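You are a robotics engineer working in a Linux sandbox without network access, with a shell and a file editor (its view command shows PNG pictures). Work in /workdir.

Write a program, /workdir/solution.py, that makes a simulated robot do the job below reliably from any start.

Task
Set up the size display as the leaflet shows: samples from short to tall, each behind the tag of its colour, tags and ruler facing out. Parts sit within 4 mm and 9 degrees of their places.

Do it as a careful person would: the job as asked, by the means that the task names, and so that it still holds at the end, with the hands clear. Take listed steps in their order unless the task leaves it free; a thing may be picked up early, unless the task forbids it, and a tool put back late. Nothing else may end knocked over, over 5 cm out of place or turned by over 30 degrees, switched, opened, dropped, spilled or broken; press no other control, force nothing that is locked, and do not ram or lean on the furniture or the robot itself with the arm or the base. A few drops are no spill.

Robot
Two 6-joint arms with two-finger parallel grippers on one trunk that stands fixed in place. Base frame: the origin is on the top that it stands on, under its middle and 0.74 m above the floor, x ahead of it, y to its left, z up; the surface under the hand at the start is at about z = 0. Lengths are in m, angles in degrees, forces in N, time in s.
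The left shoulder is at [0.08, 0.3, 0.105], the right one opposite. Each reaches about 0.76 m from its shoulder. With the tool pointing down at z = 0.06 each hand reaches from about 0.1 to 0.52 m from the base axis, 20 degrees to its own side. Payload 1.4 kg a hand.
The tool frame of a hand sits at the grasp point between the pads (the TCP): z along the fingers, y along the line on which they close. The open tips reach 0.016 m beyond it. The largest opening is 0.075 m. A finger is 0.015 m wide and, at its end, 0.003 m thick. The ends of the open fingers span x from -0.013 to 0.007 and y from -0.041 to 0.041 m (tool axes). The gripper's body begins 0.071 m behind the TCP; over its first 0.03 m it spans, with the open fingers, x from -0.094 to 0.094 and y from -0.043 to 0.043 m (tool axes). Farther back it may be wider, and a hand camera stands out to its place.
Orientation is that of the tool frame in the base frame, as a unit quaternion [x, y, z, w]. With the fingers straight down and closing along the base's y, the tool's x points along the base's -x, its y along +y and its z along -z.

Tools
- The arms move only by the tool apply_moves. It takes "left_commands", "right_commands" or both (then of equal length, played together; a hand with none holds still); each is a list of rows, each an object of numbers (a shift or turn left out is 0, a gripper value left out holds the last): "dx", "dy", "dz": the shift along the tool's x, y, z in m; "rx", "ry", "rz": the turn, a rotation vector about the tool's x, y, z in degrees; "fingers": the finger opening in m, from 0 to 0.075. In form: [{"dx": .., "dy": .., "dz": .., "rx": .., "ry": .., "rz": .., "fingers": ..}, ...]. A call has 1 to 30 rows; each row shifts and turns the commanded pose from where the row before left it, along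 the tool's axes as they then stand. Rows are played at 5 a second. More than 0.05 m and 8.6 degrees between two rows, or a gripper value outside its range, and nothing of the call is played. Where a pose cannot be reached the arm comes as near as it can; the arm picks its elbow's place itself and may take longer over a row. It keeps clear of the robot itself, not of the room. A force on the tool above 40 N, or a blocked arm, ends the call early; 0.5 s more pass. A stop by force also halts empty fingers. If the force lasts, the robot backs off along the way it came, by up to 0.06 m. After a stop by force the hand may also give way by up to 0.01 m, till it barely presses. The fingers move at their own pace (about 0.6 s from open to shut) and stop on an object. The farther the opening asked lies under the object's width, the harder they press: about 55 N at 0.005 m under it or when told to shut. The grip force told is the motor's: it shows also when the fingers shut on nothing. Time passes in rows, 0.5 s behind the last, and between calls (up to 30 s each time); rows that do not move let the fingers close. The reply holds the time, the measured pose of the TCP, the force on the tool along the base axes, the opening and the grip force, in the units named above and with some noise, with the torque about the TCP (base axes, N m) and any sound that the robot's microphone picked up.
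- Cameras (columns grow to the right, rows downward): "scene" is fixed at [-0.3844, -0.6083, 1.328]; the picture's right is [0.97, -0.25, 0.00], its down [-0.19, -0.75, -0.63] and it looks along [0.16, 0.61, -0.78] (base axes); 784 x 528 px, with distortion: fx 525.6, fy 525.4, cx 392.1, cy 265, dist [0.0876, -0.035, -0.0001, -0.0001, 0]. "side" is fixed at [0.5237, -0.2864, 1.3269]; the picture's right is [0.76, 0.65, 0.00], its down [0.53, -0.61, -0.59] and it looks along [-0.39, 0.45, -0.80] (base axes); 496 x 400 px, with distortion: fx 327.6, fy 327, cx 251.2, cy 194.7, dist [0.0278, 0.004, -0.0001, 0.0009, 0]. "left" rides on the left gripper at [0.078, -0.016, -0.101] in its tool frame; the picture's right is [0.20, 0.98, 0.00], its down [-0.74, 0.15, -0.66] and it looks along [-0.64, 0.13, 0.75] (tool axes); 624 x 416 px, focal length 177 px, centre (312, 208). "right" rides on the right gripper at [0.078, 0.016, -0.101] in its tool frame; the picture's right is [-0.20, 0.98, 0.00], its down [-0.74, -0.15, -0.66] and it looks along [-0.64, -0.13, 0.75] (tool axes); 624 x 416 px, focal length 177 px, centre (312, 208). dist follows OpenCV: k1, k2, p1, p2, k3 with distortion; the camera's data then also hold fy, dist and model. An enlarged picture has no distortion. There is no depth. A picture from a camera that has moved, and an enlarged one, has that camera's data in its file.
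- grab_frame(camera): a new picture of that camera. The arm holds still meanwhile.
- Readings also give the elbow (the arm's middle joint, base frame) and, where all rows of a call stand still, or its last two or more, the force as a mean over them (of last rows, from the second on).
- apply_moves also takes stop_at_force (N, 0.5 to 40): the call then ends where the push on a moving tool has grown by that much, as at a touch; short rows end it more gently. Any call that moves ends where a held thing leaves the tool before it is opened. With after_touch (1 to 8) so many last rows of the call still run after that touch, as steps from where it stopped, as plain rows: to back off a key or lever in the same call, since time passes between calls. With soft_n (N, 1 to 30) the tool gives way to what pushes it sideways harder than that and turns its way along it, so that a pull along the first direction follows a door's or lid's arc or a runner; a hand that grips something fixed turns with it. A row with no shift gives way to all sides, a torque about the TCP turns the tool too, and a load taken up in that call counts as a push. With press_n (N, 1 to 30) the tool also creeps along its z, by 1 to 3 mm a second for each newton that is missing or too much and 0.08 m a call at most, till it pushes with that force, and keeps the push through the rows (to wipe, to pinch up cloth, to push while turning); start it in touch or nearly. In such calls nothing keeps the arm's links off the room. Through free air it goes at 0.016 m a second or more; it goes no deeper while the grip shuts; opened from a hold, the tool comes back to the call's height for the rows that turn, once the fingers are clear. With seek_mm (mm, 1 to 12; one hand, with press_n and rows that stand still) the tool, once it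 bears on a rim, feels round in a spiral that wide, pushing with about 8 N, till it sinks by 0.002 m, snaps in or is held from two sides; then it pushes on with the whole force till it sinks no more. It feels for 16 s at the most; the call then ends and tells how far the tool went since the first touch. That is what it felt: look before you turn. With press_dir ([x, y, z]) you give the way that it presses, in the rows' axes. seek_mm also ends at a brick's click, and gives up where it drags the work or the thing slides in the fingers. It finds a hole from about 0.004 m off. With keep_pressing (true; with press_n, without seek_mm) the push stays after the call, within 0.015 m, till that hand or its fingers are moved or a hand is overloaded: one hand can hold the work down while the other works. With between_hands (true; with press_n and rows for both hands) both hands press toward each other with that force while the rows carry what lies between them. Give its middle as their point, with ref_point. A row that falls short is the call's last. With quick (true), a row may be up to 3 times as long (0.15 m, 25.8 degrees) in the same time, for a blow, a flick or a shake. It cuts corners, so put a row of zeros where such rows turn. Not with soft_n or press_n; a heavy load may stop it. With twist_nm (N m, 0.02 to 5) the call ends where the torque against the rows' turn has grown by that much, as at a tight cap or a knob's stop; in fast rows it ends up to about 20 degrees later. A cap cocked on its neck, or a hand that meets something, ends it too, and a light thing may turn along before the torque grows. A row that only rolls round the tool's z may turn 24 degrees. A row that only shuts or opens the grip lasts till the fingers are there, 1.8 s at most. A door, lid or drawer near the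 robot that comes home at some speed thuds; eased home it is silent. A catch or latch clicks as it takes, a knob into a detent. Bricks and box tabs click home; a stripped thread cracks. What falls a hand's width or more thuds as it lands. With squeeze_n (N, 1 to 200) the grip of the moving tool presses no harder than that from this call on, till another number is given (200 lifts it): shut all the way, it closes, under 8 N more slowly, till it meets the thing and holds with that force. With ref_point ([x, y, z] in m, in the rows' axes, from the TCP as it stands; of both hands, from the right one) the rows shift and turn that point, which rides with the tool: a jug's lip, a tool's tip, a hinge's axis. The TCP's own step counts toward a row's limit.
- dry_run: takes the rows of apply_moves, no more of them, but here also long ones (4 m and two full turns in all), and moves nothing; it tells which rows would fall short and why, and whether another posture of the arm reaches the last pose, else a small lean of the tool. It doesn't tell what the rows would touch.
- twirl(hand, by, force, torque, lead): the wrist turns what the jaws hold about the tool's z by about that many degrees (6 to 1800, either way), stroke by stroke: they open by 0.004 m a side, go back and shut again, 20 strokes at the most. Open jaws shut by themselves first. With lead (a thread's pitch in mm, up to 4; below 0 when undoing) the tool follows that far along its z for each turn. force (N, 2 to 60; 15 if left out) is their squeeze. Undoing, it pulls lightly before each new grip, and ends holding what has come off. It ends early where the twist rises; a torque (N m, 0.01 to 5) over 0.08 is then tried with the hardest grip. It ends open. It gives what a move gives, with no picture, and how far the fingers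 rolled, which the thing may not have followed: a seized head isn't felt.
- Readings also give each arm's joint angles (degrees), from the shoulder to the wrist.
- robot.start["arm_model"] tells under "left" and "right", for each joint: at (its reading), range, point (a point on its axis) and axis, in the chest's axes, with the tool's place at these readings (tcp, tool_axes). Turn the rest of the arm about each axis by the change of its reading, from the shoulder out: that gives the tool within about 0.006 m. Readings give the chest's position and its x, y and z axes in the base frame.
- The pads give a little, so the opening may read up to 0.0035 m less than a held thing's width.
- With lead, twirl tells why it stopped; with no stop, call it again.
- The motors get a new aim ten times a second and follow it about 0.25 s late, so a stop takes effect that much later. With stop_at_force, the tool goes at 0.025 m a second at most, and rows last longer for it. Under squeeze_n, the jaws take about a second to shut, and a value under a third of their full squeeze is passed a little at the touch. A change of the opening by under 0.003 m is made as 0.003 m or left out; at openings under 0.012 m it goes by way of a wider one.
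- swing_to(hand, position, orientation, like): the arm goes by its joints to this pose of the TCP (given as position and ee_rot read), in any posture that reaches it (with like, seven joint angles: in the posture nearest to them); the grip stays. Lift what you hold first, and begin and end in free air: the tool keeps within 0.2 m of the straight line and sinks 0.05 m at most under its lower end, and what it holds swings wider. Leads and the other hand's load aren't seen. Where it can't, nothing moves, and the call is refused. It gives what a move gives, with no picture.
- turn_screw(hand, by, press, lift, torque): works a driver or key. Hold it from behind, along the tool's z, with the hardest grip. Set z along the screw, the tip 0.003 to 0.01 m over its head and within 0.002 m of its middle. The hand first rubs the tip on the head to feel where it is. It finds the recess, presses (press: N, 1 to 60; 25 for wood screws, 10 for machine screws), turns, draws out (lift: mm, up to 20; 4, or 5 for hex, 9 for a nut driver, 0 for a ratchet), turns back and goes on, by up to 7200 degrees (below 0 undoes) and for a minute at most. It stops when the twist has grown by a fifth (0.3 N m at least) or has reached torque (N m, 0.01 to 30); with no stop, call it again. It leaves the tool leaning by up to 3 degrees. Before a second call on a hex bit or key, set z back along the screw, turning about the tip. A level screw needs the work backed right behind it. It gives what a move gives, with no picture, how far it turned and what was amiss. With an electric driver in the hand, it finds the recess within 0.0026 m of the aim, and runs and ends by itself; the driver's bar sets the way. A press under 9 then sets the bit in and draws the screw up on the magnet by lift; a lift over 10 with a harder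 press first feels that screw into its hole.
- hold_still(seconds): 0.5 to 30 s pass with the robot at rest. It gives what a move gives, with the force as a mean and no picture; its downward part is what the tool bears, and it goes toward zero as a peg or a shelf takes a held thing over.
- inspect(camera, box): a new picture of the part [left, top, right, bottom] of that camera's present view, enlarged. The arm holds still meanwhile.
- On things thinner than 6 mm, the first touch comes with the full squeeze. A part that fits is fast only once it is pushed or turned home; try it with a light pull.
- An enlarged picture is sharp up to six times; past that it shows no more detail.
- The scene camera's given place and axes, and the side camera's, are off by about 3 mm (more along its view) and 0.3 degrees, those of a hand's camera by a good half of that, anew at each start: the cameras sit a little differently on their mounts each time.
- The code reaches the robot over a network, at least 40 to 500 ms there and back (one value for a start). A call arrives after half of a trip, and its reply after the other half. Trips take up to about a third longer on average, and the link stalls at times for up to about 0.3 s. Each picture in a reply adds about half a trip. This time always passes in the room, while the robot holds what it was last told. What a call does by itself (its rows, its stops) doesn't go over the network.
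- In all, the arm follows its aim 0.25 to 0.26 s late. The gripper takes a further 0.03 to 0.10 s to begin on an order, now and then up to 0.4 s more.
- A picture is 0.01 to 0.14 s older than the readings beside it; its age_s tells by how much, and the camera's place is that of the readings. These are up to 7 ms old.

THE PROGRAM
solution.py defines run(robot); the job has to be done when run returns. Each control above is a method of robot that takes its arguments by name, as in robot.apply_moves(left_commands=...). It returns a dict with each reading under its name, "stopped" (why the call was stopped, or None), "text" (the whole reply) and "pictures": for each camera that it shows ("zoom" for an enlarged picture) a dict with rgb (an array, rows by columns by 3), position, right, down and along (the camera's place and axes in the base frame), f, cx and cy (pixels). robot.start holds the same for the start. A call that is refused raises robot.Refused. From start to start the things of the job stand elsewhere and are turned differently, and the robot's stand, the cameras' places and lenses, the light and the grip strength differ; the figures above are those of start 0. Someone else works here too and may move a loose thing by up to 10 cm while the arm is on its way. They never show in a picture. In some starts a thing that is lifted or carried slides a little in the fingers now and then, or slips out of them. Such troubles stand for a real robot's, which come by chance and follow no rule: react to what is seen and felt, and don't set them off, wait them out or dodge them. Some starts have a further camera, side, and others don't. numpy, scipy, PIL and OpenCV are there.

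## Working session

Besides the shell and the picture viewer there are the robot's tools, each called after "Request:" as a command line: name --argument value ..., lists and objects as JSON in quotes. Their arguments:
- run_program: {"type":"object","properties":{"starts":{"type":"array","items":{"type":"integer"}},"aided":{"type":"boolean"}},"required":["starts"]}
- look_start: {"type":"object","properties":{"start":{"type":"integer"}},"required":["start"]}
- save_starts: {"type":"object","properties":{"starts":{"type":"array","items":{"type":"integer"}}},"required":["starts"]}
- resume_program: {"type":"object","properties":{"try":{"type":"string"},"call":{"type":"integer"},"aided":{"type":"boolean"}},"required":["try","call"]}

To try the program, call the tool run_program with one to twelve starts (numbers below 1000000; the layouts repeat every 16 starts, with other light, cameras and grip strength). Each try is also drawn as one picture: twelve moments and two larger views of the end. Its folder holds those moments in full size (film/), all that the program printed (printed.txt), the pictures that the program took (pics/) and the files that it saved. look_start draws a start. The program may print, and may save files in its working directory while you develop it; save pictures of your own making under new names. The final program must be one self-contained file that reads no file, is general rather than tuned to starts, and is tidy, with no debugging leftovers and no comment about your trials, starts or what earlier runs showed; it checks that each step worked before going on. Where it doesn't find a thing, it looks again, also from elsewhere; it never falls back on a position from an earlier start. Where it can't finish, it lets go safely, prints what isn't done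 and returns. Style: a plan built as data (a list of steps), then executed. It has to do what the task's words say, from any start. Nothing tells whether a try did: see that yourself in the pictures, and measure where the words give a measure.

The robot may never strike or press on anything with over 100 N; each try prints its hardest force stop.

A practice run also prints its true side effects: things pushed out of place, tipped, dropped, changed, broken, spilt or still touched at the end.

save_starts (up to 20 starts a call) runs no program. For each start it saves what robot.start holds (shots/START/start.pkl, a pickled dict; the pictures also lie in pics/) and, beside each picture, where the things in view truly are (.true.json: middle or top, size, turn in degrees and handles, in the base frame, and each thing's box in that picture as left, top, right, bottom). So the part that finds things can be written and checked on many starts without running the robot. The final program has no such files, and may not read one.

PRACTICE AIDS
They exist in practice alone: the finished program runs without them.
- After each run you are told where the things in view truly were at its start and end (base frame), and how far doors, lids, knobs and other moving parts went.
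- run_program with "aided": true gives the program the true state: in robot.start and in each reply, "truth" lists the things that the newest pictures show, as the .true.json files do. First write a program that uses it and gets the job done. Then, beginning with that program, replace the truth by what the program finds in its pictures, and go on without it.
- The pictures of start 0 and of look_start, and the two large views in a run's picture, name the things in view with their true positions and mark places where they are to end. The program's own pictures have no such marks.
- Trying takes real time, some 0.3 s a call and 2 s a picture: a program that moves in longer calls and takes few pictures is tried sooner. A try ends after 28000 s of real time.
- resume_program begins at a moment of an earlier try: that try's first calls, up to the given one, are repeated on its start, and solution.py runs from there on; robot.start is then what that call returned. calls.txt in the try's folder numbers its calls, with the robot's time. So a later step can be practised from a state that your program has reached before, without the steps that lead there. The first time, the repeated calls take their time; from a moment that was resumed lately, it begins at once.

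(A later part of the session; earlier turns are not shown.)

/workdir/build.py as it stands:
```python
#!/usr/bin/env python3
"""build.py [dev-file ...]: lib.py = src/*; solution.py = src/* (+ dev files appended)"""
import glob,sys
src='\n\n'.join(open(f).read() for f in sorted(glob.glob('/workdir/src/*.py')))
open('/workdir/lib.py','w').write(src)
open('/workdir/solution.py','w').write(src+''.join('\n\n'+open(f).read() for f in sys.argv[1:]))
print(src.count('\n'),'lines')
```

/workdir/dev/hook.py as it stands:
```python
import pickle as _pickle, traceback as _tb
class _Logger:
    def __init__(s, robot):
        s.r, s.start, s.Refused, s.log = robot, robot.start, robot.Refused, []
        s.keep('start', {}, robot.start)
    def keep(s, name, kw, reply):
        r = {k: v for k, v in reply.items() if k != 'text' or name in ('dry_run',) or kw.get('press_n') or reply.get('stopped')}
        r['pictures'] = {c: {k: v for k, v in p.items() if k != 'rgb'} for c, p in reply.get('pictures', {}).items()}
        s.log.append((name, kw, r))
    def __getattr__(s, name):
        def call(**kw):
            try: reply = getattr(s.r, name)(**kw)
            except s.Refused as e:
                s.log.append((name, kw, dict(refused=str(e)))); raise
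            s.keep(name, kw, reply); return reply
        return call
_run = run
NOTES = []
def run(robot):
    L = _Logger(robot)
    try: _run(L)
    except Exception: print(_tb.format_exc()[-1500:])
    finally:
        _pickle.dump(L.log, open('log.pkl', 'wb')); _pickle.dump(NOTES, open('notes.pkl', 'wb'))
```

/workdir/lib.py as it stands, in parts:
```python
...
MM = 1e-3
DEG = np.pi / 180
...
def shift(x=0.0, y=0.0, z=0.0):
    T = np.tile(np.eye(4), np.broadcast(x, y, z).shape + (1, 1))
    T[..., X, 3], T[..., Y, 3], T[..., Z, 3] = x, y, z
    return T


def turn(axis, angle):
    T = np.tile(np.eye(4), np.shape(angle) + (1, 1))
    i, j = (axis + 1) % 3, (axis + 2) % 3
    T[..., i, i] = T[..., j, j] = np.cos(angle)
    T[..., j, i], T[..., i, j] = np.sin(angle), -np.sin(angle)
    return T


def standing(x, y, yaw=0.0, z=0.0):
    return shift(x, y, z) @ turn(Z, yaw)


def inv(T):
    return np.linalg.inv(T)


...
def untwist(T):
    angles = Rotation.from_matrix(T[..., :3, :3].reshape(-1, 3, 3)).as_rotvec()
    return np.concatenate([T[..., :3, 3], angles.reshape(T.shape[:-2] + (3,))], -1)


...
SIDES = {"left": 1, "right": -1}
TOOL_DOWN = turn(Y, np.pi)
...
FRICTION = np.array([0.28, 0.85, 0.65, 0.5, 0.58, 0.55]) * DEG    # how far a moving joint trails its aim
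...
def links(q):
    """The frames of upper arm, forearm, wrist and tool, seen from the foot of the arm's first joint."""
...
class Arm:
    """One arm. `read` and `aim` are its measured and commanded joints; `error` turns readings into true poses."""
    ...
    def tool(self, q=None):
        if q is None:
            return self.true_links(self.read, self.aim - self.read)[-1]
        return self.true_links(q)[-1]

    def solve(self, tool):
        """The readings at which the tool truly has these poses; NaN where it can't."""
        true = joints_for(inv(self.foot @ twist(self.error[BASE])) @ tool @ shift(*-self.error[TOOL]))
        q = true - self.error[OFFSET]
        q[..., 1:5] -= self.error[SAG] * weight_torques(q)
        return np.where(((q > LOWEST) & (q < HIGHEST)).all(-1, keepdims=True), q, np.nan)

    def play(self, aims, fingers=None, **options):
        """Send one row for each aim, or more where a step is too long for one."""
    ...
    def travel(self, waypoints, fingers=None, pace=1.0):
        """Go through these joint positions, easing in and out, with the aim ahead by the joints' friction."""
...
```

View /workdir/tmp/a.png

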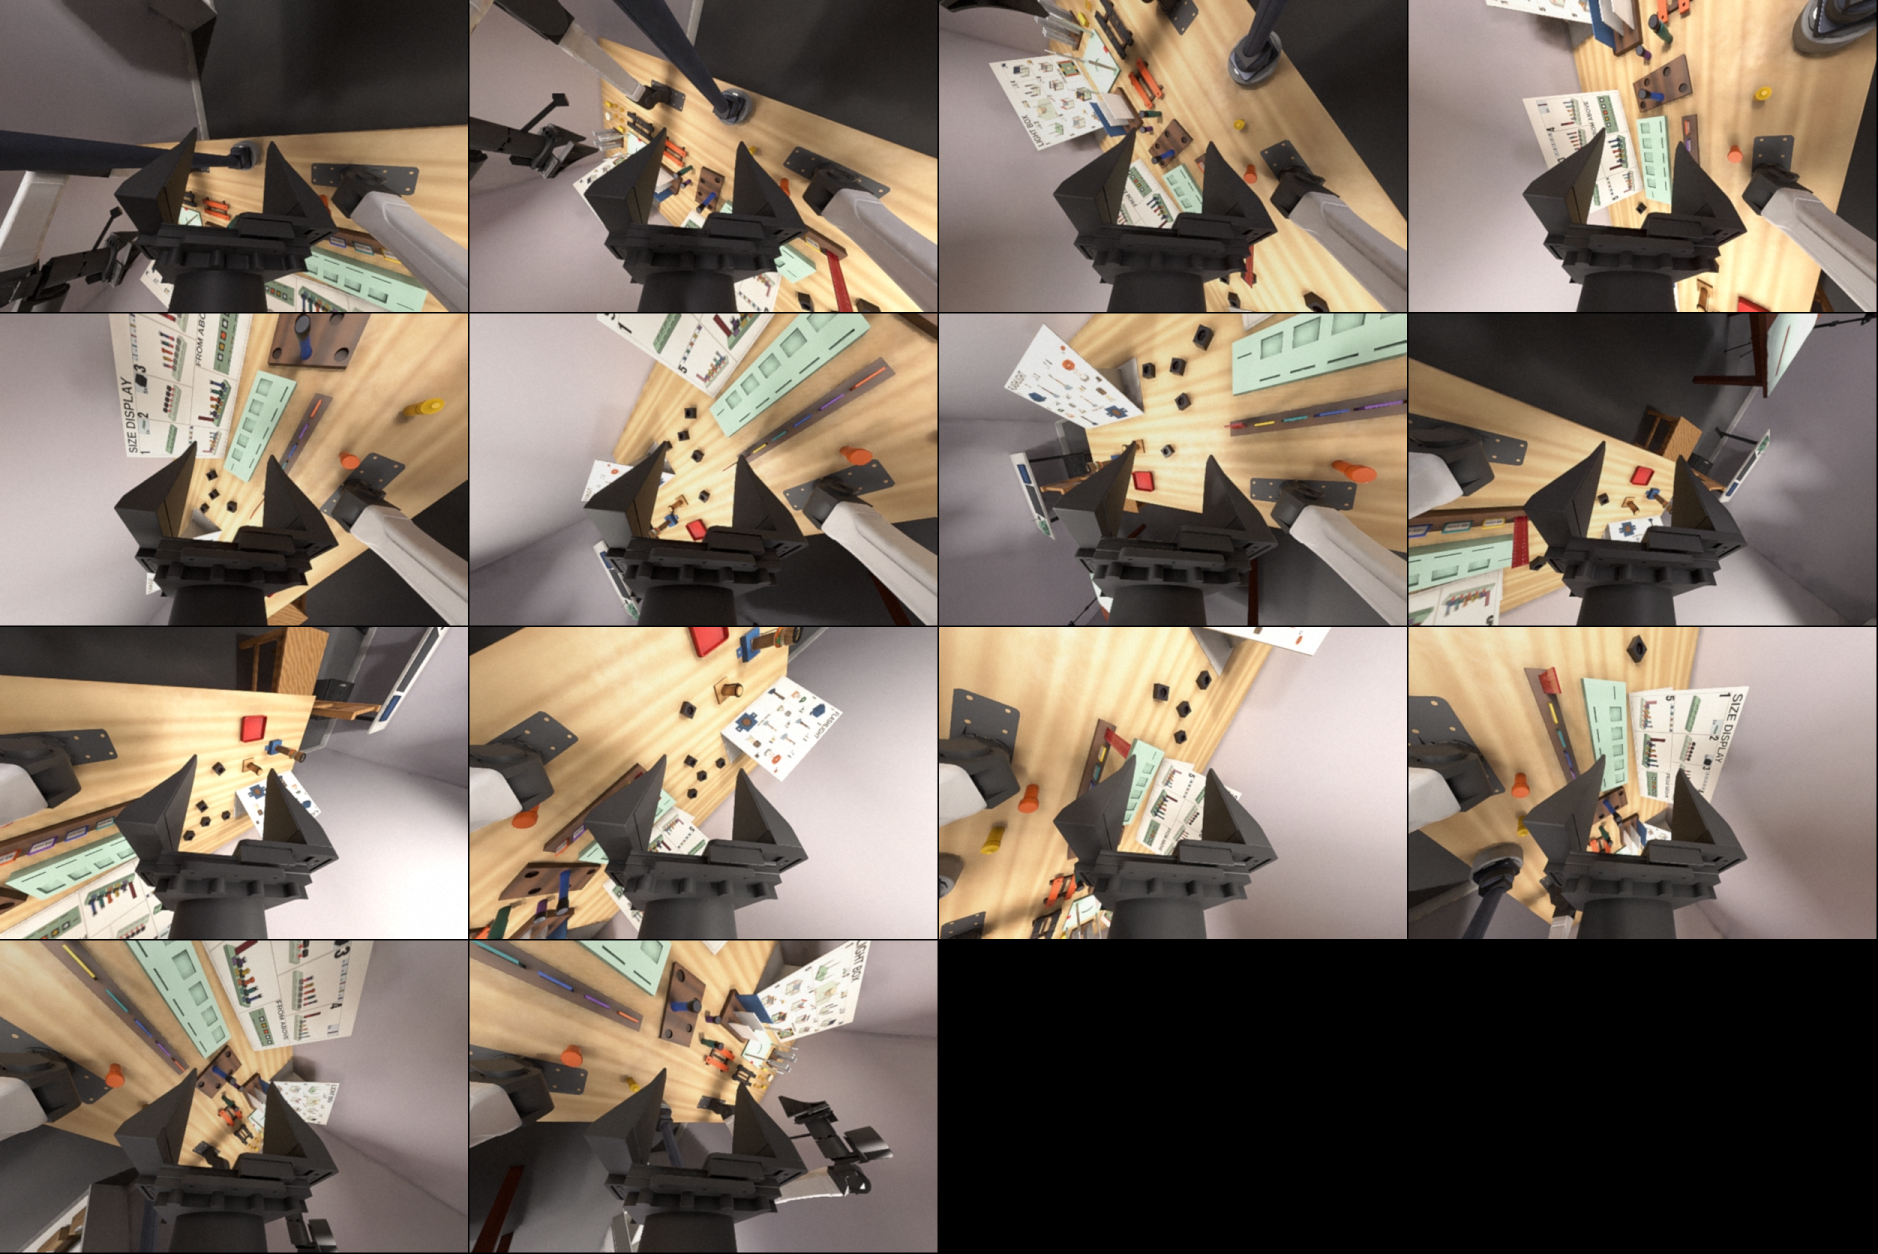

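```bash
cd /workdir && cat > dev/survey.py <<'EOF'
def run(robot):
    arms={h:Arm(robot,h) for h in SIDES}
    for a in arms.values():
        T=a.tool();up=a.solve(shift(z=.03)@T)
        q=np.array([a.read[0]/DEG,-30,90,85,0,0])*DEG
        a.travel([up if np.isfinite(up).all() else a.read,q],fingers=.012)
    for h,a in arms.items():
        for sgn in (1,-1):
            for yaw in list(range(-80,101,30))[::sgn]:
                try: a.travel([np.array([yaw*a.side,-30,90,85,-15*sgn*a.side,90*sgn*a.side])*DEG])
                except Failed as e: print(h,yaw,sgn,e)
                a.play([a.aim])
                robot.grab_frame(camera=h)
                for box in ([0,0,312,208],[312,0,624,208]): robot.inspect(camera=h,box=box)
        a.travel([np.array([60*a.side,-30,90,85,0,0])*DEG])
EOF
python3 build.py dev/survey.py dev/hook.py
```

```text
211 lines
```

Request:
run_program --starts '[32,33,34,35,37,38,39,40]' --aided true

```text
start 32: the program ran to its end; ended at 222 s after 148 calls; force stops 0; side effects: none; picture: runs/010_start32/film.png
truly, at the start (base frame, m): display board middle [0.307, 0.172, 0.014], turned -88.0 degrees; short ruler middle [0.207, 0.309, 0.087], turned -90.0 degrees; plinth middle [0.12, 0.539, 0.014], turned -10.0 degrees; key light middle [0.228, -0.188, 0.027], turned 173.0 degrees; size tag middle [0.207, 0.1, 0.032], turned -90.0 degrees; plinth middle [0.123, 0.42, 0.014], turned 108.0 degrees; pill capsule middle [0.407, 0.087, 0.034], turned 175.0 degrees; size tag middle [0.206, 0.259, 0.032], turned -90.0 degrees; plinth middle [0.382, 0.455, 0.014], turned 6.0 degrees; match case middle [0.144, -0.083, 0.042], turned 52.0 degrees; size tag middle [0.207, 0.047, 0.032], turned -90.0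 degrees; plinth middle [0.42, 0.171, 0.014], turned -148.0 degrees; monocular middle [0.096, 0.068, 0.05], turned -26.0 degrees; size tag middle [0.206, 0.206, 0.032], turned -90.0 degrees; plinth middle [0.222, 0.436, 0.014], turned -36.0 degrees; penlight middle [0.321, -0.04, 0.066], turned -91.0 degrees
truly, at the end (base frame, m): display board middle [0.307, 0.172, 0.014], turned -88.0 degrees; short ruler middle [0.207, 0.309, 0.087], turned -90.0 degrees; plinth middle [0.12, 0.539, 0.014], turned -10.0 degrees; key light middle [0.228, -0.188, 0.027], turned 173.0 degrees; size tag middle [0.207, 0.1, 0.032], turned -90.0 degrees; plinth middle [0.123, 0.42, 0.014], turned 108.0 degrees; pill capsule middle [0.407, 0.087, 0.034], turned 175.0 degrees; size tag middle [0.206, 0.259, 0.032], turned -90.0 degrees; plinth middle [0.382, 0.455, 0.014], turned 6.0 degrees; match case middle [0.144, -0.083, 0.042], turned 52.0 degrees; size tag middle [0.207, 0.047, 0.032], turned -90.0 degrees; plinth middle [0.42, 0.171, 0.014], turned -148.0 degrees; monocular middle [0.096, 0.068, 0.05], turned -26.0 degrees; size tag middle [0.206, 0.206, 0.032], turned -90.0 degrees; plinth middle [0.222, 0.436, 0.014], turned -36.0 degrees; penlight middle [0.321, -0.04, 0.066], turned -91.0 degrees

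start 33: the program ran to its end; ended at 199 s after 148 calls; force stops 0; side effects: none; picture: runs/010_start33/film.png
truly, at the start (base frame, m): display board middle [0.332, 0.163, 0.014], turned -92.0 degrees; short ruler middle [0.218, 0.257, 0.087], turned -87.0 degrees; plinth middle [0.299, 0.47, 0.014], turned 0.0 degrees; key light middle [0.156, 0.129, 0.027], turned -115.0 degrees; size tag middle [0.229, 0.048, 0.032], turned -87.0 degrees; plinth middle [0.259, 0.381, 0.014], turned -133.0 degrees; pill capsule middle [0.439, 0.05, 0.034], turned 150.0 degrees; size tag middle [0.22, 0.207, 0.032], turned -87.0 degrees; plinth middle [0.486, 0.405, 0.014], turned -150.0 degrees; match case middle [0.104, 0.029, 0.042], turned 151.0 degrees; size tag middle [0.232, -0.005, 0.032], turned -87.0 degrees; plinth middle [0.458, 0.484, 0.014], turned -67.0 degrees; monocular middle [0.16, -0.067, 0.05], turned -153.0 degrees; size tag middle [0.223, 0.154, 0.032], turned -87.0 degrees; plinth middle [0.201, 0.477, 0.014], turned 88.0 degrees; penlight middle [0.308, -0.122, 0.066], turned -108.0 degrees
truly, at the end (base frame, m): display board middle [0.332, 0.163, 0.014], turned -92.0 degrees; short ruler middle [0.218, 0.257, 0.087], turned -87.0 degrees; plinth middle [0.299, 0.47, 0.014], turned 0.0 degrees; key light middle [0.156, 0.129, 0.027], turned -115.0 degrees; size tag middle [0.229, 0.048, 0.032], turned -87.0 degrees; plinth middle [0.259, 0.381, 0.014], turned -133.0 degrees; pill capsule middle [0.439, 0.05, 0.034], turned 150.0 degrees; size tag middle [0.22, 0.207, 0.032], turned -87.0 degrees; plinth middle [0.486, 0.405, 0.014], turned -150.0 degrees; match case middle [0.104, 0.029, 0.042], turned 151.0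 degrees; size tag middle [0.232, -0.005, 0.032], turned -87.0 degrees; plinth middle [0.458, 0.484, 0.014], turned -67.0 degrees; monocular middle [0.16, -0.067, 0.05], turned -153.0 degrees; size tag middle [0.223, 0.154, 0.032], turned -87.0 degrees; plinth middle [0.201, 0.477, 0.014], turned 88.0 degrees; penlight middle [0.308, -0.122, 0.066], turned -108.0 degrees

start 34: the program ran to its end; ended at 192 s after 148 calls; force stops 0; side effects: none; picture: runs/010_start34/film.png
truly, at the start (base frame, m): display board middle [0.374, 0.176, 0.014], turned 87.0 degrees; short ruler middle [0.257, 0.329, 0.087], turned -88.0 degrees; plinth middle [0.152, 0.174, 0.014], turned 48.0 degrees; key light middle [0.477, 0.031, 0.027], turned -130.0 degrees; size tag middle [0.263, 0.12, 0.032], turned -88.0 degrees; plinth middle [0.329, 0.488, 0.014], turned 97.0 degrees; pill capsule middle [0.178, 0.064, 0.034], turned 22.0 degrees; size tag middle [0.256, 0.279, 0.032], turned -88.0 degrees; plinth middle [0.418, 0.46, 0.014], turned 125.0 degrees; match case middle [0.197, -0.068, 0.042], turned 7.0 degrees; size tag middle [0.265, 0.068, 0.032], turned -88.0 degrees; plinth middle [0.238, 0.405, 0.014], turned -54.0 degrees; monocular middle [0.503, -0.108, 0.05], turned -122.0 degrees; size tag middle [0.258, 0.226, 0.032], turned -88.0 degrees; plinth middle [0.569, 0.477, 0.014], turned -90.0 degrees; penlight middle [0.355, -0.045, 0.066], turned -90.0 degrees
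truly, at the end (base frame, m): display board middle [0.374, 0.176, 0.014], turned 87.0 degrees; short ruler middle [0.257, 0.329, 0.087], turned -88.0 degrees; plinth middle [0.152, 0.174, 0.014], turned 48.0 degrees; key light middle [0.477, 0.031, 0.027], turned -130.0 degrees; size tag middle [0.263, 0.12, 0.032], turned -88.0 degrees; plinth middle [0.329, 0.488, 0.014], turned 97.0 degrees; pill capsule middle [0.178, 0.064, 0.034], turned 22.0 degrees; size tag middle [0.256, 0.279, 0.032], turned -88.0 degrees; plinth middle [0.418, 0.46, 0.014], turned 125.0 degrees; match case middle [0.197, -0.068, 0.042], turned 7.0 degrees; size tag middle [0.265, 0.068, 0.032], turned -88.0 degrees; plinth middle [0.238, 0.405, 0.014], turned -54.0 degrees; monocular middle [0.503, -0.108, 0.05], turned -122.0 degrees; size tag middle [0.258, 0.226, 0.032], turned -88.0 degrees; plinth middle [0.569, 0.477, 0.014], turned -90.0 degrees; penlight middle [0.355, -0.045, 0.066], turned -90.0 degrees

start 35: the program ran to its end; ended at 178 s after 148 calls; force stops 0; side effects: none; picture: runs/010_start35/film.png
truly, at the start (base frame, m): display board middle [0.342, 0.284, 0.014], turned 83.0 degrees; short ruler middle [0.153, 0.359, 0.087], turned -85.0 degrees; plinth middle [-0.022, 0.228, 0.014], turned -86.0 degrees; key light middle [0.223, -0.098, 0.027], turned -168.0 degrees; size tag middle [0.168, 0.15, 0.032], turned -85.0 degrees; plinth middle [0.447, 0.491, 0.014], turned 22.0 degrees; pill capsule middle [0.23, 0.178, 0.034], turned -25.0 degrees; size tag middle [0.155, 0.309, 0.032], turned -85.0 degrees; plinth middle [0.049, 0.455, 0.014], turned -159.0 degrees; match case middle [0.235, 0.111, 0.042], turned -3.0 degrees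; size tag middle [0.173, 0.097, 0.032], turned -85.0 degrees; plinth middle [0.134, 0.511, 0.014], turned -149.0 degrees; monocular middle [0.112, -0.054, 0.05], turned -123.0 degrees; size tag middle [0.16, 0.256, 0.032], turned -85.0 degrees; plinth middle [0.312, 0.488, 0.014], turned -6.0 degrees; penlight middle [0.251, 0.018, 0.066], turned -90.0 degrees
truly, at the end (base frame, m): display board middle [0.342, 0.284, 0.014], turned 83.0 degrees; short ruler middle [0.153, 0.359, 0.087], turned -85.0 degrees; plinth middle [-0.022, 0.228, 0.014], turned -86.0 degrees; key light middle [0.223, -0.098, 0.027], turned -168.0 degrees; size tag middle [0.168, 0.15, 0.032], turned -85.0 degrees; plinth middle [0.447, 0.491, 0.014], turned 22.0 degrees; pill capsule middle [0.23, 0.178, 0.034], turned -25.0 degrees; size tag middle [0.155, 0.309, 0.032], turned -85.0 degrees; plinth middle [0.049, 0.455, 0.014], turned -159.0 degrees; match case middle [0.235, 0.111, 0.042], turned -3.0 degrees; size tag middle [0.173, 0.097, 0.032], turned -85.0 degrees; plinth middle [0.134, 0.511, 0.014], turned -149.0 degrees; monocular middle [0.112, -0.054, 0.05], turned -123.0 degrees; size tag middle [0.16, 0.256, 0.032], turned -85.0 degrees; plinth middle [0.312, 0.488, 0.014], turned -6.0 degrees; penlight middle [0.251, 0.018, 0.066], turned -90.0 degrees

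start 37: the program ran to its end; ended at 162 s after 148 calls; force stops 0; side effects: none; picture: runs/010_start37/film.png
truly, at the start (base frame, m): display board middle [0.33, 0.04, 0.014], turned -83.0 degrees; short ruler middle [0.207, 0.165, 0.087], turned -90.0 degrees; plinth middle [0.15, 0.364, 0.014], turned 26.0 degrees; key light middle [0.157, -0.172, 0.027], turned -156.0 degrees; size tag middle [0.205, -0.044, 0.032], turned -90.0 degrees; plinth middle [0.114, 0.141, 0.014], turned 172.0 degrees; pill capsule middle [0.454, -0.284, 0.034], turned 127.0 degrees; size tag middle [0.205, 0.115, 0.032], turned -90.0 degrees; plinth middle [0.349, 0.26, 0.014], turned -37.0 degrees; match case middle [0.087, -0.04, 0.042], turned 68.0 degrees; size tag middle [0.205, -0.097, 0.032], turned -90.0 degrees; plinth middle [0.42, 0.285, 0.014], turned 80.0 degrees; monocular middle [0.116, -0.112, 0.05], turned -30.0 degrees; size tag middle [0.205, 0.062, 0.032], turned -90.0 degrees; plinth middle [0.338, 0.366, 0.014], turned 39.0 degrees; penlight middle [0.305, -0.195, 0.066], turned -90.0 degrees
truly, at the end (base frame, m): display board middle [0.33, 0.04, 0.014], turned -83.0 degrees; short ruler middle [0.207, 0.165, 0.087], turned -90.0 degrees; plinth middle [0.15, 0.364, 0.014], turned 26.0 degrees; key light middle [0.157, -0.172, 0.027], turned -156.0 degrees; size tag middle [0.205, -0.044, 0.032], turned -90.0 degrees; plinth middle [0.114, 0.141, 0.014], turned 172.0 degrees; pill capsule middle [0.454, -0.284, 0.034], turned 127.0 degrees; size tag middle [0.205, 0.115, 0.032], turned -90.0 degrees; plinth middle [0.349, 0.26, 0.014], turned -37.0 degrees; match case middle [0.087, -0.04, 0.042], turned 68.0 degrees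; size tag middle [0.205, -0.097, 0.032], turned -90.0 degrees; plinth middle [0.42, 0.285, 0.014], turned 80.0 degrees; monocular middle [0.116, -0.112, 0.05], turned -30.0 degrees; size tag middle [0.205, 0.062, 0.032], turned -90.0 degrees; plinth middle [0.338, 0.366, 0.014], turned 39.0 degrees; penlight middle [0.305, -0.195, 0.066], turned -90.0 degrees

start 38: the program ran to its end; ended at 168 s after 148 calls; force stops 0; side effects: none; picture: runs/010_start38/film.png
truly, at the start (base frame, m): display board middle [0.44, 0.294, 0.014], turned -99.0 degrees; short ruler middle [0.312, 0.39, 0.087], turned -88.0 degrees; plinth middle [0.275, 0.694, 0.014], turned -135.0 degrees; key light middle [0.305, -0.073, 0.027], turned 106.0 degrees; size tag middle [0.316, 0.181, 0.032], turned -88.0 degrees; plinth middle [0.088, 0.453, 0.014], turned 157.0 degrees; pill capsule middle [0.486, -0.031, 0.034], turned 30.0 degrees; size tag middle [0.311, 0.34, 0.032], turned -88.0 degrees; plinth middle [0.373, 0.53, 0.014], turned 1.0 degrees; match case middle [0.229, 0.161, 0.042], turned 37.0 degrees; size tag middle [0.317, 0.128, 0.032], turned -88.0 degrees; plinth middle [0.559, 0.563, 0.014], turned -91.0 degrees; monocular middle [0.095, 0.084, 0.05], turned 61.0 degrees; size tag middle [0.313, 0.287, 0.032], turned -88.0 degrees; plinth middle [0.349, 0.605, 0.014], turned -159.0 degrees; penlight middle [0.34, 0.054, 0.066], turned -87.0 degrees
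truly, at the end (base frame, m): display board middle [0.44, 0.294, 0.014], turned -99.0 degrees; short ruler middle [0.312, 0.39, 0.087], turned -88.0 degrees; key light middle [0.305, -0.073, 0.027], turned 106.0 degrees; size tag middle [0.316, 0.181, 0.032], turned -88.0 degrees; plinth middle [0.088, 0.453, 0.014], turned 157.0 degrees; pill capsule middle [0.486, -0.031, 0.034], turned 30.0 degrees; size tag middle [0.311, 0.34, 0.032], turned -88.0 degrees; plinth middle [0.373, 0.53, 0.014], turned 1.0 degrees; match case middle [0.229, 0.161, 0.042], turned 37.0 degrees; size tag middle [0.317, 0.128, 0.032], turned -88.0 degrees; plinth middle [0.559, 0.563, 0.014], turned -91.0 degrees; monocular middle [0.095, 0.084, 0.05], turned 61.0 degrees; size tag middle [0.313, 0.287, 0.032], turned -88.0 degrees; plinth middle [0.349, 0.605, 0.014], turned -159.0 degrees; penlight middle [0.34, 0.054, 0.066], turned -87.0 degrees; size tag middle [0.314, 0.234, 0.032], turned -88.0 degrees

start 39: the program ran to its end; ended at 180 s after 149 calls; force stops 0; side effects: none; picture: runs/010_start39/film.png
truly, at the start (base frame, m): display board middle [0.417, 0.235, 0.014], turned -81.0 degrees; short ruler middle [0.234, 0.416, 0.087], turned -77.0 degrees; plinth middle [0.168, 0.265, 0.014], turned 152.0 degrees; key light middle [0.424, -0.145, 0.027], turned 138.0 degrees; size tag middle [0.281, 0.213, 0.032], turned -77.0 degrees; plinth middle [0.55, 0.461, 0.014], turned 101.0 degrees; pill capsule middle [0.136, 0.191, 0.034], turned -112.0 degrees; size tag middle [0.244, 0.367, 0.032], turned -77.0 degrees; plinth middle [0.146, 0.406, 0.014], turned 130.0 degrees; match case middle [0.23, -0.082, 0.042], turned -48.0 degrees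; size tag middle [0.293, 0.161, 0.032], turned -77.0 degrees; plinth middle [0.448, 0.567, 0.014], turned 175.0 degrees; monocular middle [0.166, 0.011, 0.05], turned -43.0 degrees; size tag middle [0.256, 0.316, 0.032], turned -77.0 degrees; plinth middle [0.386, 0.515, 0.014], turned 80.0 degrees; penlight middle [0.389, -0.012, 0.066], turned -80.0 degrees
truly, at the end (base frame, m): display board middle [0.417, 0.235, 0.014], turned -81.0 degrees; short ruler middle [0.234, 0.416, 0.087], turned -77.0 degrees; plinth middle [0.168, 0.265, 0.014], turned 152.0 degrees; key light middle [0.424, -0.145, 0.027], turned 138.0 degrees; size tag middle [0.281, 0.213, 0.032], turned -77.0 degrees; plinth middle [0.55, 0.461, 0.014], turned 101.0 degrees; pill capsule middle [0.136, 0.191, 0.034], turned -112.0 degrees; size tag middle [0.244, 0.367, 0.032], turned -77.0 degrees; plinth middle [0.146, 0.406, 0.014], turned 130.0 degrees; match case middle [0.23, -0.082, 0.042], turned -48.0 degrees; size tag middle [0.293, 0.161, 0.032], turned -77.0 degrees; plinth middle [0.448, 0.567, 0.014], turned 175.0 degrees; monocular middle [0.166, 0.011, 0.05], turned -43.0 degrees; size tag middle [0.256, 0.316, 0.032], turned -77.0 degrees; plinth middle [0.386, 0.515, 0.014], turned 80.0 degrees; penlight middle [0.389, -0.012, 0.066], turned -80.0 degrees

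start 40: the program ran to its end; ended at 187 s after 148 calls; force stops 0; side effects: none; picture: runs/010_start40/film.png
truly, at the start (base frame, m): display board middle [0.458, 0.353, 0.014], turned 87.0 degrees; plinth middle [0.418, 0.603, 0.014], turned 145.0 degrees; key light middle [0.119, 0.183, 0.027], turned 114.0 degrees; size tag middle [0.245, 0.298, 0.032], turned -87.0 degrees; plinth middle [0.204, 0.577, 0.014], turned 21.0 degrees; pill capsule middle [0.503, 0.044, 0.034], turned -57.0 degrees; plinth middle [0.129, 0.409, 0.014], turned -72.0 degrees; match case middle [0.32, 0.38, 0.042], turned 100.0 degrees; size tag middle [0.247, 0.245, 0.032], turned -87.0 degrees; plinth middle [0.283, 0.671, 0.014], turned 145.0 degrees; monocular middle [0.185, 0.141, 0.05], turned -122.0 degrees; size tag middle [0.24, 0.404, 0.032], turned -87.0 degrees; plinth middle [0.378, 0.801, 0.014], turned -116.0 degrees; penlight middle [0.352, 0.145, 0.066], turned -92.0 degrees; size tag middle [0.242, 0.351, 0.032], turned -87.0 degrees; light box base middle [0.415, -0.33, 0.078], turned -90.0 degrees
truly, at the end (base frame, m): display board middle [0.458, 0.353, 0.014], turned 87.0 degrees; short ruler middle [0.236, 0.507, 0.087], turned -87.0 degrees; plinth middle [0.418, 0.603, 0.014], turned 145.0 degrees; key light middle [0.119, 0.183, 0.027], turned 114.0 degrees; size tag middle [0.245, 0.298, 0.032], turned -87.0 degrees; plinth middle [0.204, 0.577, 0.014], turned 21.0 degrees; pill capsule middle [0.503, 0.044, 0.034], turned -57.0 degrees; size tag middle [0.237, 0.457, 0.032], turned -87.0 degrees; plinth middle [0.129, 0.409, 0.014], turned -72.0 degrees; match case middle [0.32, 0.38, 0.042], turned 100.0 degrees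; size tag middle [0.247, 0.245, 0.032], turned -87.0 degrees; plinth middle [0.283, 0.671, 0.014], turned 145.0 degrees; monocular middle [0.185, 0.141, 0.05], turned -122.0 degrees; size tag middle [0.24, 0.404, 0.032], turned -87.0 degrees; plinth middle [0.378, 0.801, 0.014], turned -116.0 degrees; penlight middle [0.352, 0.145, 0.066], turned -92.0 degrees
```

Request:
run_program --starts '[36,41,42,43,44,45,46,47]' --aided true

```text
start 36: the program ran to its end; ended at 209 s after 149 calls; force stops 0; side effects: none; picture: runs/011_start36/film.png
truly, at the start (base frame, m): display board middle [0.375, 0.28, 0.014], turned -91.0 degrees; short ruler middle [0.24, 0.423, 0.087], turned -88.0 degrees; plinth middle [0.339, 0.585, 0.014], turned 21.0 degrees; key light middle [0.366, -0.066, 0.027], turned 58.0 degrees; size tag middle [0.245, 0.214, 0.032], turned -88.0 degrees; plinth middle [0.438, 0.592, 0.014], turned 155.0 degrees; pill capsule middle [0.092, 0.107, 0.034], turned 40.0 degrees; size tag middle [0.24, 0.373, 0.032], turned -88.0 degrees; plinth middle [0.463, 0.701, 0.014], turned -8.0 degrees; match case middle [0.133, 0.232, 0.042], turned 118.0 degrees; size tag middle [0.246, 0.161, 0.032], turned -88.0 degrees; plinth middle [0.189, 0.666, 0.014], turned -58.0 degrees; monocular middle [0.295, -0.083, 0.05], turned -75.0 degrees; size tag middle [0.242, 0.32, 0.032], turned -88.0 degrees; plinth middle [0.477, 0.511, 0.014], turned -129.0 degrees; penlight middle [0.328, 0.064, 0.066], turned -81.0 degrees
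truly, at the end (base frame, m): display board middle [0.375, 0.28, 0.014], turned -91.0 degrees; short ruler middle [0.24, 0.423, 0.087], turned -88.0 degrees; plinth middle [0.339, 0.585, 0.014], turned 21.0 degrees; key light middle [0.366, -0.066, 0.027], turned 58.0 degrees; size tag middle [0.245, 0.214, 0.032], turned -88.0 degrees; plinth middle [0.438, 0.592, 0.014], turned 155.0 degrees; pill capsule middle [0.092, 0.107, 0.034], turned 40.0 degrees; size tag middle [0.24, 0.373, 0.032], turned -88.0 degrees; plinth middle [0.463, 0.701, 0.014], turned -8.0 degrees; match case middle [0.133, 0.232, 0.042], turned 118.0 degrees; size tag middle [0.246, 0.161, 0.032], turned -88.0 degrees; monocular middle [0.295, -0.083, 0.05], turned -75.0 degrees; size tag middle [0.242, 0.32, 0.032], turned -88.0 degrees; plinth middle [0.477, 0.511, 0.014], turned -129.0 degrees; penlight middle [0.328, 0.064, 0.066], turned -81.0 degrees; size tag middle [0.243, 0.267, 0.032], turned -88.0 degrees

start 41: the program ran to its end; ended at 178 s after 149 calls; force stops 0; side effects: none; picture: runs/011_start41/film.png
truly, at the start (base frame, m): display board middle [0.4, 0.33, 0.014], turned -90.0 degrees; short ruler middle [0.271, 0.538, 0.087], turned -85.0 degrees; plinth middle [0.483, 0.555, 0.014], turned 19.0 degrees; key light middle [0.483, 0.003, 0.027], turned 6.0 degrees; size tag middle [0.289, 0.33, 0.032], turned -85.0 degrees; plinth middle [0.365, 0.654, 0.014], turned -171.0 degrees; pill capsule middle [0.313, -0.032, 0.034], turned 72.0 degrees; size tag middle [0.274, 0.488, 0.032], turned -85.0 degrees; plinth middle [0.41, 0.561, 0.014], turned -94.0 degrees; match case middle [0.465, 0.084, 0.042], turned -130.0 degrees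; size tag middle [0.294, 0.277, 0.032], turned -85.0 degrees; plinth middle [0.188, 0.614, 0.014], turned -133.0 degrees; monocular middle [0.493, 0.263, 0.05], turned 32.0 degrees; size tag middle [0.279, 0.436, 0.032], turned -85.0 degrees; plinth middle [0.2, 0.321, 0.014], turned 125.0 degrees; penlight middle [0.318, 0.106, 0.066], turned -80.0 degrees
truly, at the end (base frame, m): display board middle [0.4, 0.33, 0.014], turned -90.0 degrees; short ruler middle [0.271, 0.538, 0.087], turned -85.0 degrees; plinth middle [0.483, 0.555, 0.014], turned 19.0 degrees; key light middle [0.483, 0.003, 0.027], turned 6.0 degrees; size tag middle [0.289, 0.33, 0.032], turned -85.0 degrees; plinth middle [0.365, 0.654, 0.014], turned -171.0 degrees; pill capsule middle [0.313, -0.032, 0.034], turned 72.0 degrees; size tag middle [0.274, 0.488, 0.032], turned -85.0 degrees; plinth middle [0.41, 0.561, 0.014], turned -94.0 degrees; match case middle [0.465, 0.084, 0.042], turned -130.0 degrees; size tag middle [0.294, 0.277, 0.032], turned -85.0 degrees; monocular middle [0.493, 0.263, 0.05], turned 32.0 degrees; size tag middle [0.279, 0.436, 0.032], turned -85.0 degrees; plinth middle [0.2, 0.321, 0.014], turned 125.0 degrees; penlight middle [0.318, 0.106, 0.066], turned -80.0 degrees; size tag middle [0.284, 0.383, 0.032], turned -85.0 degrees

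start 42: the program ran to its end; ended at 224 s after 148 calls; force stops 0; side effects: none; picture: runs/011_start42/film.png
truly, at the start (base frame, m): display board middle [0.394, 0.352, 0.014], turned -99.0 degrees; short ruler middle [0.257, 0.465, 0.087], turned -90.0 degrees; plinth middle [0.285, 0.65, 0.014], turned -75.0 degrees; key light middle [0.386, -0.005, 0.027], turned -176.0 degrees; size tag middle [0.255, 0.256, 0.032], turned -90.0 degrees; plinth middle [0.108, 0.547, 0.014], turned 51.0 degrees; pill capsule middle [0.495, 0.101, 0.034], turned 130.0 degrees; size tag middle [0.255, 0.415, 0.032], turned -90.0 degrees; plinth middle [0.157, 0.246, 0.014], turned -63.0 degrees; match case middle [0.128, 0.128, 0.042], turned 39.0 degrees; size tag middle [0.255, 0.203, 0.032], turned -90.0 degrees; plinth middle [0.368, 0.621, 0.014], turned 21.0 degrees; monocular middle [0.572, 0.074, 0.05], turned -140.0 degrees; plinth middle [0.171, 0.434, 0.014], turned 102.0 degrees; penlight middle [0.355, 0.105, 0.066], turned -90.0 degrees; size tag middle [0.255, 0.309, 0.032], turned -90.0 degrees
truly, at the end (base frame, m): display board middle [0.394, 0.352, 0.014], turned -99.0 degrees; short ruler middle [0.257, 0.465, 0.087], turned -90.0 degrees; plinth middle [0.285, 0.65, 0.014], turned -75.0 degrees; key light middle [0.386, -0.005, 0.027], turned -176.0 degrees; size tag middle [0.255, 0.256, 0.032], turned -90.0 degrees; plinth middle [0.108, 0.547, 0.014], turned 51.0 degrees; pill capsule middle [0.495, 0.101, 0.034], turned 130.0 degrees; size tag middle [0.255, 0.415, 0.032], turned -90.0 degrees; plinth middle [0.157, 0.246, 0.014], turned -63.0 degrees; match case middle [0.128, 0.128, 0.042], turned 39.0 degrees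; size tag middle [0.255, 0.203, 0.032], turned -90.0 degrees; plinth middle [0.368, 0.621, 0.014], turned 21.0 degrees; monocular middle [0.572, 0.074, 0.05], turned -140.0 degrees; plinth middle [0.171, 0.434, 0.014], turned 102.0 degrees; penlight middle [0.355, 0.105, 0.066], turned -90.0 degrees; size tag middle [0.255, 0.309, 0.032], turned -90.0 degrees

start 43: the program ran to its end; ended at 155 s after 148 calls; force stops 0; side effects: none; picture: runs/011_start43/film.png
truly, at the start (base frame, m): display board middle [0.364, 0.0, 0.014], turned -93.0 degrees; short ruler middle [0.24, 0.141, 0.087], turned -92.0 degrees; plinth middle [0.141, 0.009, 0.014], turned 127.0 degrees; key light middle [0.256, -0.376, 0.027], turned 38.0 degrees; size tag middle [0.233, -0.067, 0.032], turned -92.0 degrees; plinth middle [0.512, 0.307, 0.014], turned 142.0 degrees; pill capsule middle [0.469, -0.294, 0.034], turned 166.0 degrees; size tag middle [0.237, 0.091, 0.032], turned -92.0 degrees; plinth middle [0.414, 0.258, 0.014], turned -98.0 degrees; match case middle [0.144, -0.067, 0.042], turned -97.0 degrees; size tag middle [0.231, -0.12, 0.032], turned -92.0 degrees; plinth middle [0.213, 0.318, 0.014], turned -86.0 degrees; monocular middle [0.143, -0.177, 0.05], turned -109.0 degrees; size tag middle [0.236, 0.039, 0.032], turned -92.0 degrees; plinth middle [0.48, -0.031, 0.014], turned -85.0 degrees; penlight middle [0.355, -0.245, 0.066], turned -90.0 degrees
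truly, at the end (base frame, m): display board middle [0.364, 0.0, 0.014], turned -93.0 degrees; short ruler middle [0.24, 0.141, 0.087], turned -92.0 degrees; plinth middle [0.141, 0.009, 0.014], turned 127.0 degrees; key light middle [0.256, -0.376, 0.027], turned 38.0 degrees; size tag middle [0.233, -0.067, 0.032], turned -92.0 degrees; plinth middle [0.512, 0.307, 0.014], turned 142.0 degrees; pill capsule middle [0.469, -0.294, 0.034], turned 166.0 degrees; size tag middle [0.237, 0.091, 0.032], turned -92.0 degrees; plinth middle [0.414, 0.258, 0.014], turned -98.0 degrees; match case middle [0.144, -0.067, 0.042], turned -97.0 degrees; size tag middle [0.231, -0.12, 0.032], turned -92.0 degrees; plinth middle [0.213, 0.318, 0.014], turned -86.0 degrees; monocular middle [0.143, -0.177, 0.05], turned -109.0 degrees; size tag middle [0.236, 0.039, 0.032], turned -92.0 degrees; plinth middle [0.48, -0.031, 0.014], turned -85.0 degrees; penlight middle [0.355, -0.245, 0.066], turned -90.0 degrees

start 44: the program ran to its end; ended at 166 s after 148 calls; force stops 0; side effects: none; picture: runs/011_start44/film.png
truly, at the start (base frame, m): display board middle [0.33, 0.052, 0.014], turned -83.0 degrees; short ruler middle [0.209, 0.182, 0.087], turned -90.0 degrees; plinth middle [0.458, 0.277, 0.014], turned -162.0 degrees; key light middle [0.496, -0.254, 0.027], turned 88.0 degrees; size tag middle [0.207, -0.027, 0.032], turned -90.0 degrees; plinth middle [0.318, 0.31, 0.014], turned -147.0 degrees; pill capsule middle [0.142, -0.065, 0.034], turned 112.0 degrees; size tag middle [0.207, 0.132, 0.032], turned -90.0 degrees; plinth middle [0.091, 0.067, 0.014], turned 64.0 degrees; match case middle [0.087, -0.055, 0.042], turned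 -2.0 degrees; size tag middle [0.207, -0.08, 0.032], turned -90.0 degrees; plinth middle [0.156, 0.294, 0.014], turned 72.0 degrees; monocular middle [0.173, -0.207, 0.05], turned 13.0 degrees; size tag middle [0.207, 0.079, 0.032], turned -90.0 degrees; plinth middle [0.282, 0.415, 0.014], turned 13.0 degrees; penlight middle [0.305, -0.195, 0.066], turned -90.0 degrees
truly, at the end (base frame, m): display board middle [0.33, 0.052, 0.014], turned -83.0 degrees; short ruler middle [0.209, 0.182, 0.087], turned -90.0 degrees; plinth middle [0.458, 0.277, 0.014], turned -162.0 degrees; key light middle [0.496, -0.254, 0.027], turned 88.0 degrees; size tag middle [0.207, -0.027, 0.032], turned -90.0 degrees; plinth middle [0.318, 0.31, 0.014], turned -147.0 degrees; pill capsule middle [0.142, -0.065, 0.034], turned 112.0 degrees; size tag middle [0.207, 0.132, 0.032], turned -90.0 degrees; plinth middle [0.091, 0.067, 0.014], turned 64.0 degrees; match case middle [0.087, -0.055, 0.042], turned -2.0 degrees; size tag middle [0.207, -0.08, 0.032], turned -90.0 degrees; plinth middle [0.156, 0.294, 0.014], turned 72.0 degrees; monocular middle [0.173, -0.207, 0.05], turned 13.0 degrees; size tag middle [0.207, 0.079, 0.032], turned -90.0 degrees; plinth middle [0.282, 0.415, 0.014], turned 13.0 degrees; penlight middle [0.305, -0.195, 0.066], turned -90.0 degrees

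start 45: the program ran to its end; ended at 182 s after 148 calls; force stops 0; side effects: none; picture: runs/011_start45/film.png
truly, at the start (base frame, m): display board middle [0.411, 0.255, 0.014], turned -92.0 degrees; short ruler middle [0.257, 0.415, 0.087], turned -90.0 degrees; plinth middle [0.387, 0.541, 0.014], turned 50.0 degrees; key light middle [0.272, -0.066, 0.027], turned -146.0 degrees; size tag middle [0.255, 0.206, 0.032], turned -90.0 degrees; plinth middle [0.4, 0.458, 0.014], turned 146.0 degrees; pill capsule middle [0.315, 0.295, 0.034], turned 74.0 degrees; size tag middle [0.255, 0.365, 0.032], turned -90.0 degrees; plinth middle [0.186, 0.394, 0.014], turned -20.0 degrees; match case middle [0.191, 0.177, 0.042], turned 142.0 degrees; size tag middle [0.255, 0.153, 0.032], turned -90.0 degrees; plinth middle [0.333, 0.628, 0.014], turned 71.0 degrees; monocular middle [0.28, 0.087, 0.05], turned 76.0 degrees; size tag middle [0.255, 0.312, 0.032], turned -90.0 degrees; plinth middle [0.212, 0.507, 0.014], turned 20.0 degrees; penlight middle [0.355, 0.055, 0.066], turned -90.0 degrees
truly, at the end (base frame, m): display board middle [0.411, 0.255, 0.014], turned -92.0 degrees; short ruler middle [0.257, 0.415, 0.087], turned -90.0 degrees; plinth middle [0.387, 0.541, 0.014], turned 50.0 degrees; key light middle [0.272, -0.066, 0.027], turned -146.0 degrees; size tag middle [0.255, 0.206, 0.032], turned -90.0 degrees; plinth middle [0.4, 0.458, 0.014], turned 146.0 degrees; pill capsule middle [0.315, 0.295, 0.034], turned 74.0 degrees; size tag middle [0.255, 0.365, 0.032], turned -90.0 degrees; plinth middle [0.186, 0.394, 0.014], turned -20.0 degrees; match case middle [0.191, 0.177, 0.042], turned 142.0 degrees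; size tag middle [0.255, 0.153, 0.032], turned -90.0 degrees; plinth middle [0.333, 0.628, 0.014], turned 71.0 degrees; monocular middle [0.28, 0.087, 0.05], turned 76.0 degrees; size tag middle [0.255, 0.312, 0.032], turned -90.0 degrees; plinth middle [0.212, 0.507, 0.014], turned 20.0 degrees; penlight middle [0.355, 0.055, 0.066], turned -90.0 degrees

start 46: the program ran to its end; ended at 184 s after 149 calls; force stops 0; side effects: none; picture: runs/011_start46/film.png
truly, at the start (base frame, m): display board middle [0.36, 0.296, 0.014], turned -85.0 degrees; short ruler middle [0.235, 0.406, 0.087], turned -86.0 degrees; plinth middle [0.14, 0.408, 0.014], turned -23.0 degrees; key light middle [0.156, 0.222, 0.027], turned 148.0 degrees; size tag middle [0.249, 0.197, 0.032], turned -86.0 degrees; plinth middle [0.26, 0.631, 0.014], turned -115.0 degrees; pill capsule middle [0.183, 0.026, 0.034], turned -115.0 degrees; size tag middle [0.237, 0.356, 0.032], turned -86.0 degrees; plinth middle [0.321, 0.57, 0.014], turned -180.0 degrees; match case middle [0.474, 0.367, 0.042], turned 48.0 degrees; size tag middle [0.253, 0.145, 0.032], turned -86.0 degrees; plinth middle [0.365, 0.506, 0.014], turned 174.0 degrees; monocular middle [0.196, 0.075, 0.05], turned 116.0 degrees; size tag middle [0.241, 0.303, 0.032], turned -86.0 degrees; plinth middle [0.54, 0.607, 0.014], turned 46.0 degrees; penlight middle [0.412, 0.033, 0.066], turned -86.0 degrees
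truly, at the end (base frame, m): display board middle [0.36, 0.296, 0.014], turned -85.0 degrees; short ruler middle [0.235, 0.406, 0.087], turned -86.0 degrees; plinth middle [0.14, 0.408, 0.014], turned -23.0 degrees; key light middle [0.156, 0.222, 0.027], turned 148.0 degrees; size tag middle [0.249, 0.197, 0.032], turned -86.0 degrees; plinth middle [0.26, 0.631, 0.014], turned -115.0 degrees; pill capsule middle [0.183, 0.026, 0.034], turned -115.0 degrees; size tag middle [0.237, 0.356, 0.032], turned -86.0 degrees; plinth middle [0.321, 0.57, 0.014], turned -180.0 degrees; match case middle [0.474, 0.367, 0.042], turned 48.0 degrees; size tag middle [0.253, 0.145, 0.032], turned -86.0 degrees; plinth middle [0.365, 0.506, 0.014], turned 174.0 degrees; monocular middle [0.196, 0.075, 0.05], turned 116.0 degrees; size tag middle [0.241, 0.303, 0.032], turned -86.0 degrees; plinth middle [0.54, 0.607, 0.014], turned 46.0 degrees; penlight middle [0.412, 0.033, 0.066], turned -86.0 degrees

start 47: the program ran to its end; ended at 190 s after 149 calls; force stops 0; side effects: none; picture: runs/011_start47/film.png
truly, at the start (base frame, m): display board middle [0.43, 0.299, 0.014], turned -83.0 degrees; short ruler middle [0.256, 0.497, 0.087], turned -89.0 degrees; plinth middle [0.181, 0.582, 0.014], turned 13.0 degrees; key light middle [0.492, 0.042, 0.027], turned -46.0 degrees; size tag middle [0.257, 0.288, 0.032], turned -89.0 degrees; plinth middle [0.319, 0.351, 0.014], turned -179.0 degrees; pill capsule middle [0.396, -0.057, 0.034], turned 125.0 degrees; size tag middle [0.255, 0.447, 0.032], turned -89.0 degrees; plinth middle [0.344, 0.57, 0.014], turned -113.0 degrees; match case middle [0.149, 0.125, 0.042], turned 35.0 degrees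; size tag middle [0.258, 0.235, 0.032], turned -89.0 degrees; plinth middle [0.258, 0.58, 0.014], turned 87.0 degrees; monocular middle [0.317, 0.216, 0.05], turned 174.0 degrees; size tag middle [0.256, 0.394, 0.032], turned -89.0 degrees; plinth middle [0.13, 0.425, 0.014], turned 93.0 degrees; penlight middle [0.352, 0.069, 0.066], turned -97.0 degrees
truly, at the end (base frame, m): display board middle [0.43, 0.299, 0.014], turned -83.0 degrees; short ruler middle [0.256, 0.497, 0.087], turned -89.0 degrees; plinth middle [0.181, 0.582, 0.014], turned 13.0 degrees; key light middle [0.492, 0.042, 0.027], turned -46.0 degrees; size tag middle [0.257, 0.288, 0.032], turned -89.0 degrees; plinth middle [0.319, 0.351, 0.014], turned -179.0 degrees; pill capsule middle [0.396, -0.057, 0.034], turned 125.0 degrees; size tag middle [0.255, 0.447, 0.032], turned -89.0 degrees; plinth middle [0.344, 0.57, 0.014], turned -113.0 degrees; match case middle [0.149, 0.125, 0.042], turned 35.0 degrees; size tag middle [0.258, 0.235, 0.032], turned -89.0 degrees; plinth middle [0.258, 0.58, 0.014], turned 87.0 degrees; monocular middle [0.317, 0.216, 0.05], turned 174.0 degrees; plinth middle [0.13, 0.425, 0.014], turned 93.0 degrees; penlight middle [0.352, 0.069, 0.066], turned -97.0 degrees; size tag middle [0.256, 0.341, 0.032], turned -89.0 degrees
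```

```bash
cd /workdir
cat > dev/dry.py <<'EOF'
def run(robot):
    arms={h:Arm(robot,h) for h in SIDES}
    for a in arms.values():
        T=a.tool();up=a.solve(shift(z=.03)@T)
        a.travel([up if np.isfinite(up).all() else a.read,np.array([0,-30,90,85,0,0])*DEG],fingers=.05)
    a=arms['left'];rng=np.random.default_rng(0);n=0
    while n<700:
        far=n%4==3
        r=rng.uniform(.15,.4) if far else rng.uniform(.06,.17);az=rng.uniform(-135,-55)*DEG if far else rng.uniform(-140,140)*DEG
        T=standing(.06+r*np.cos(az),.3+r*np.sin(az),az,rng.uniform(.02,.16))@turn(Y,-rng.uniform(-35,45)*DEG)@turn(X,rng.normal()*12*DEG)@turn(Z,rng.uniform(-115,115)*DEG)@TOOL_DOWN
        q=a.solve(T)
        if np.isnan(q).any(): continue
        mid=np.array([q[0]/DEG if not far else -40,-20,100,80,0,0])*DEG
        path=np.vstack([np.linspace(a.aim,mid,6),np.linspace(mid,q,25)[1:]])
        tools=links(path)[-1];steps=untwist(inv(tools[:-1])@tools[1:])
        rows=[dict(zip(("dx","dy","dz","rx","ry","rz"),map(float,s/[1,1,1,DEG,DEG,DEG]))) for s in steps]
        try: rep=robot.dry_run(left_commands=rows)
        except robot.Refused as e: print(e);n+=1;continue
        NOTES.append((path,rep['text']));n+=1
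    # landing precision
    b=arms['left']
    for k in range(10):
        T=standing(rng.uniform(.2,.4),rng.uniform(.15,.45),rng.uniform(-1.5,1.5),rng.uniform(.21,.22))@turn(Y,-0.0)@TOOL_DOWN
        T=standing(.06,.3,rng.uniform(-.6,.6))@shift(rng.uniform(.2,.3),0,.23)@turn(Y,-25*DEG)@turn(Z,rng.uniform(-1.5,1.5))@TOOL_DOWN
        q=b.solve(T)
        if np.isnan(q).any(): continue
        s=rng.choice([-1,1],6)
        b.travel([q-s*3*DEG]);b.play([q-s*1.5*DEG+s*FRICTION,q-s*.7*DEG+s*FRICTION,q-s*.4*DEG+s*FRICTION])
        out=[((b.read-q)*s/DEG).round(2)]
        for i in range(4):
            e=np.maximum((q-b.read)*s,0)*s
            b.play([b.aim+e*(.7 if i<1 else 1)]);out.append(((b.read-q)*s/DEG).round(2))
            out.append(((b.tool(b.read)-T)[:3,3]/MM).round(1))
        b.play([b.aim]*10);out.append(((b.read-q)*s/DEG).round(2))
        NOTES.append((None,out))
EOF
python3 build.py dev/dry.py dev/hook.py
```

```text
211 lines
```

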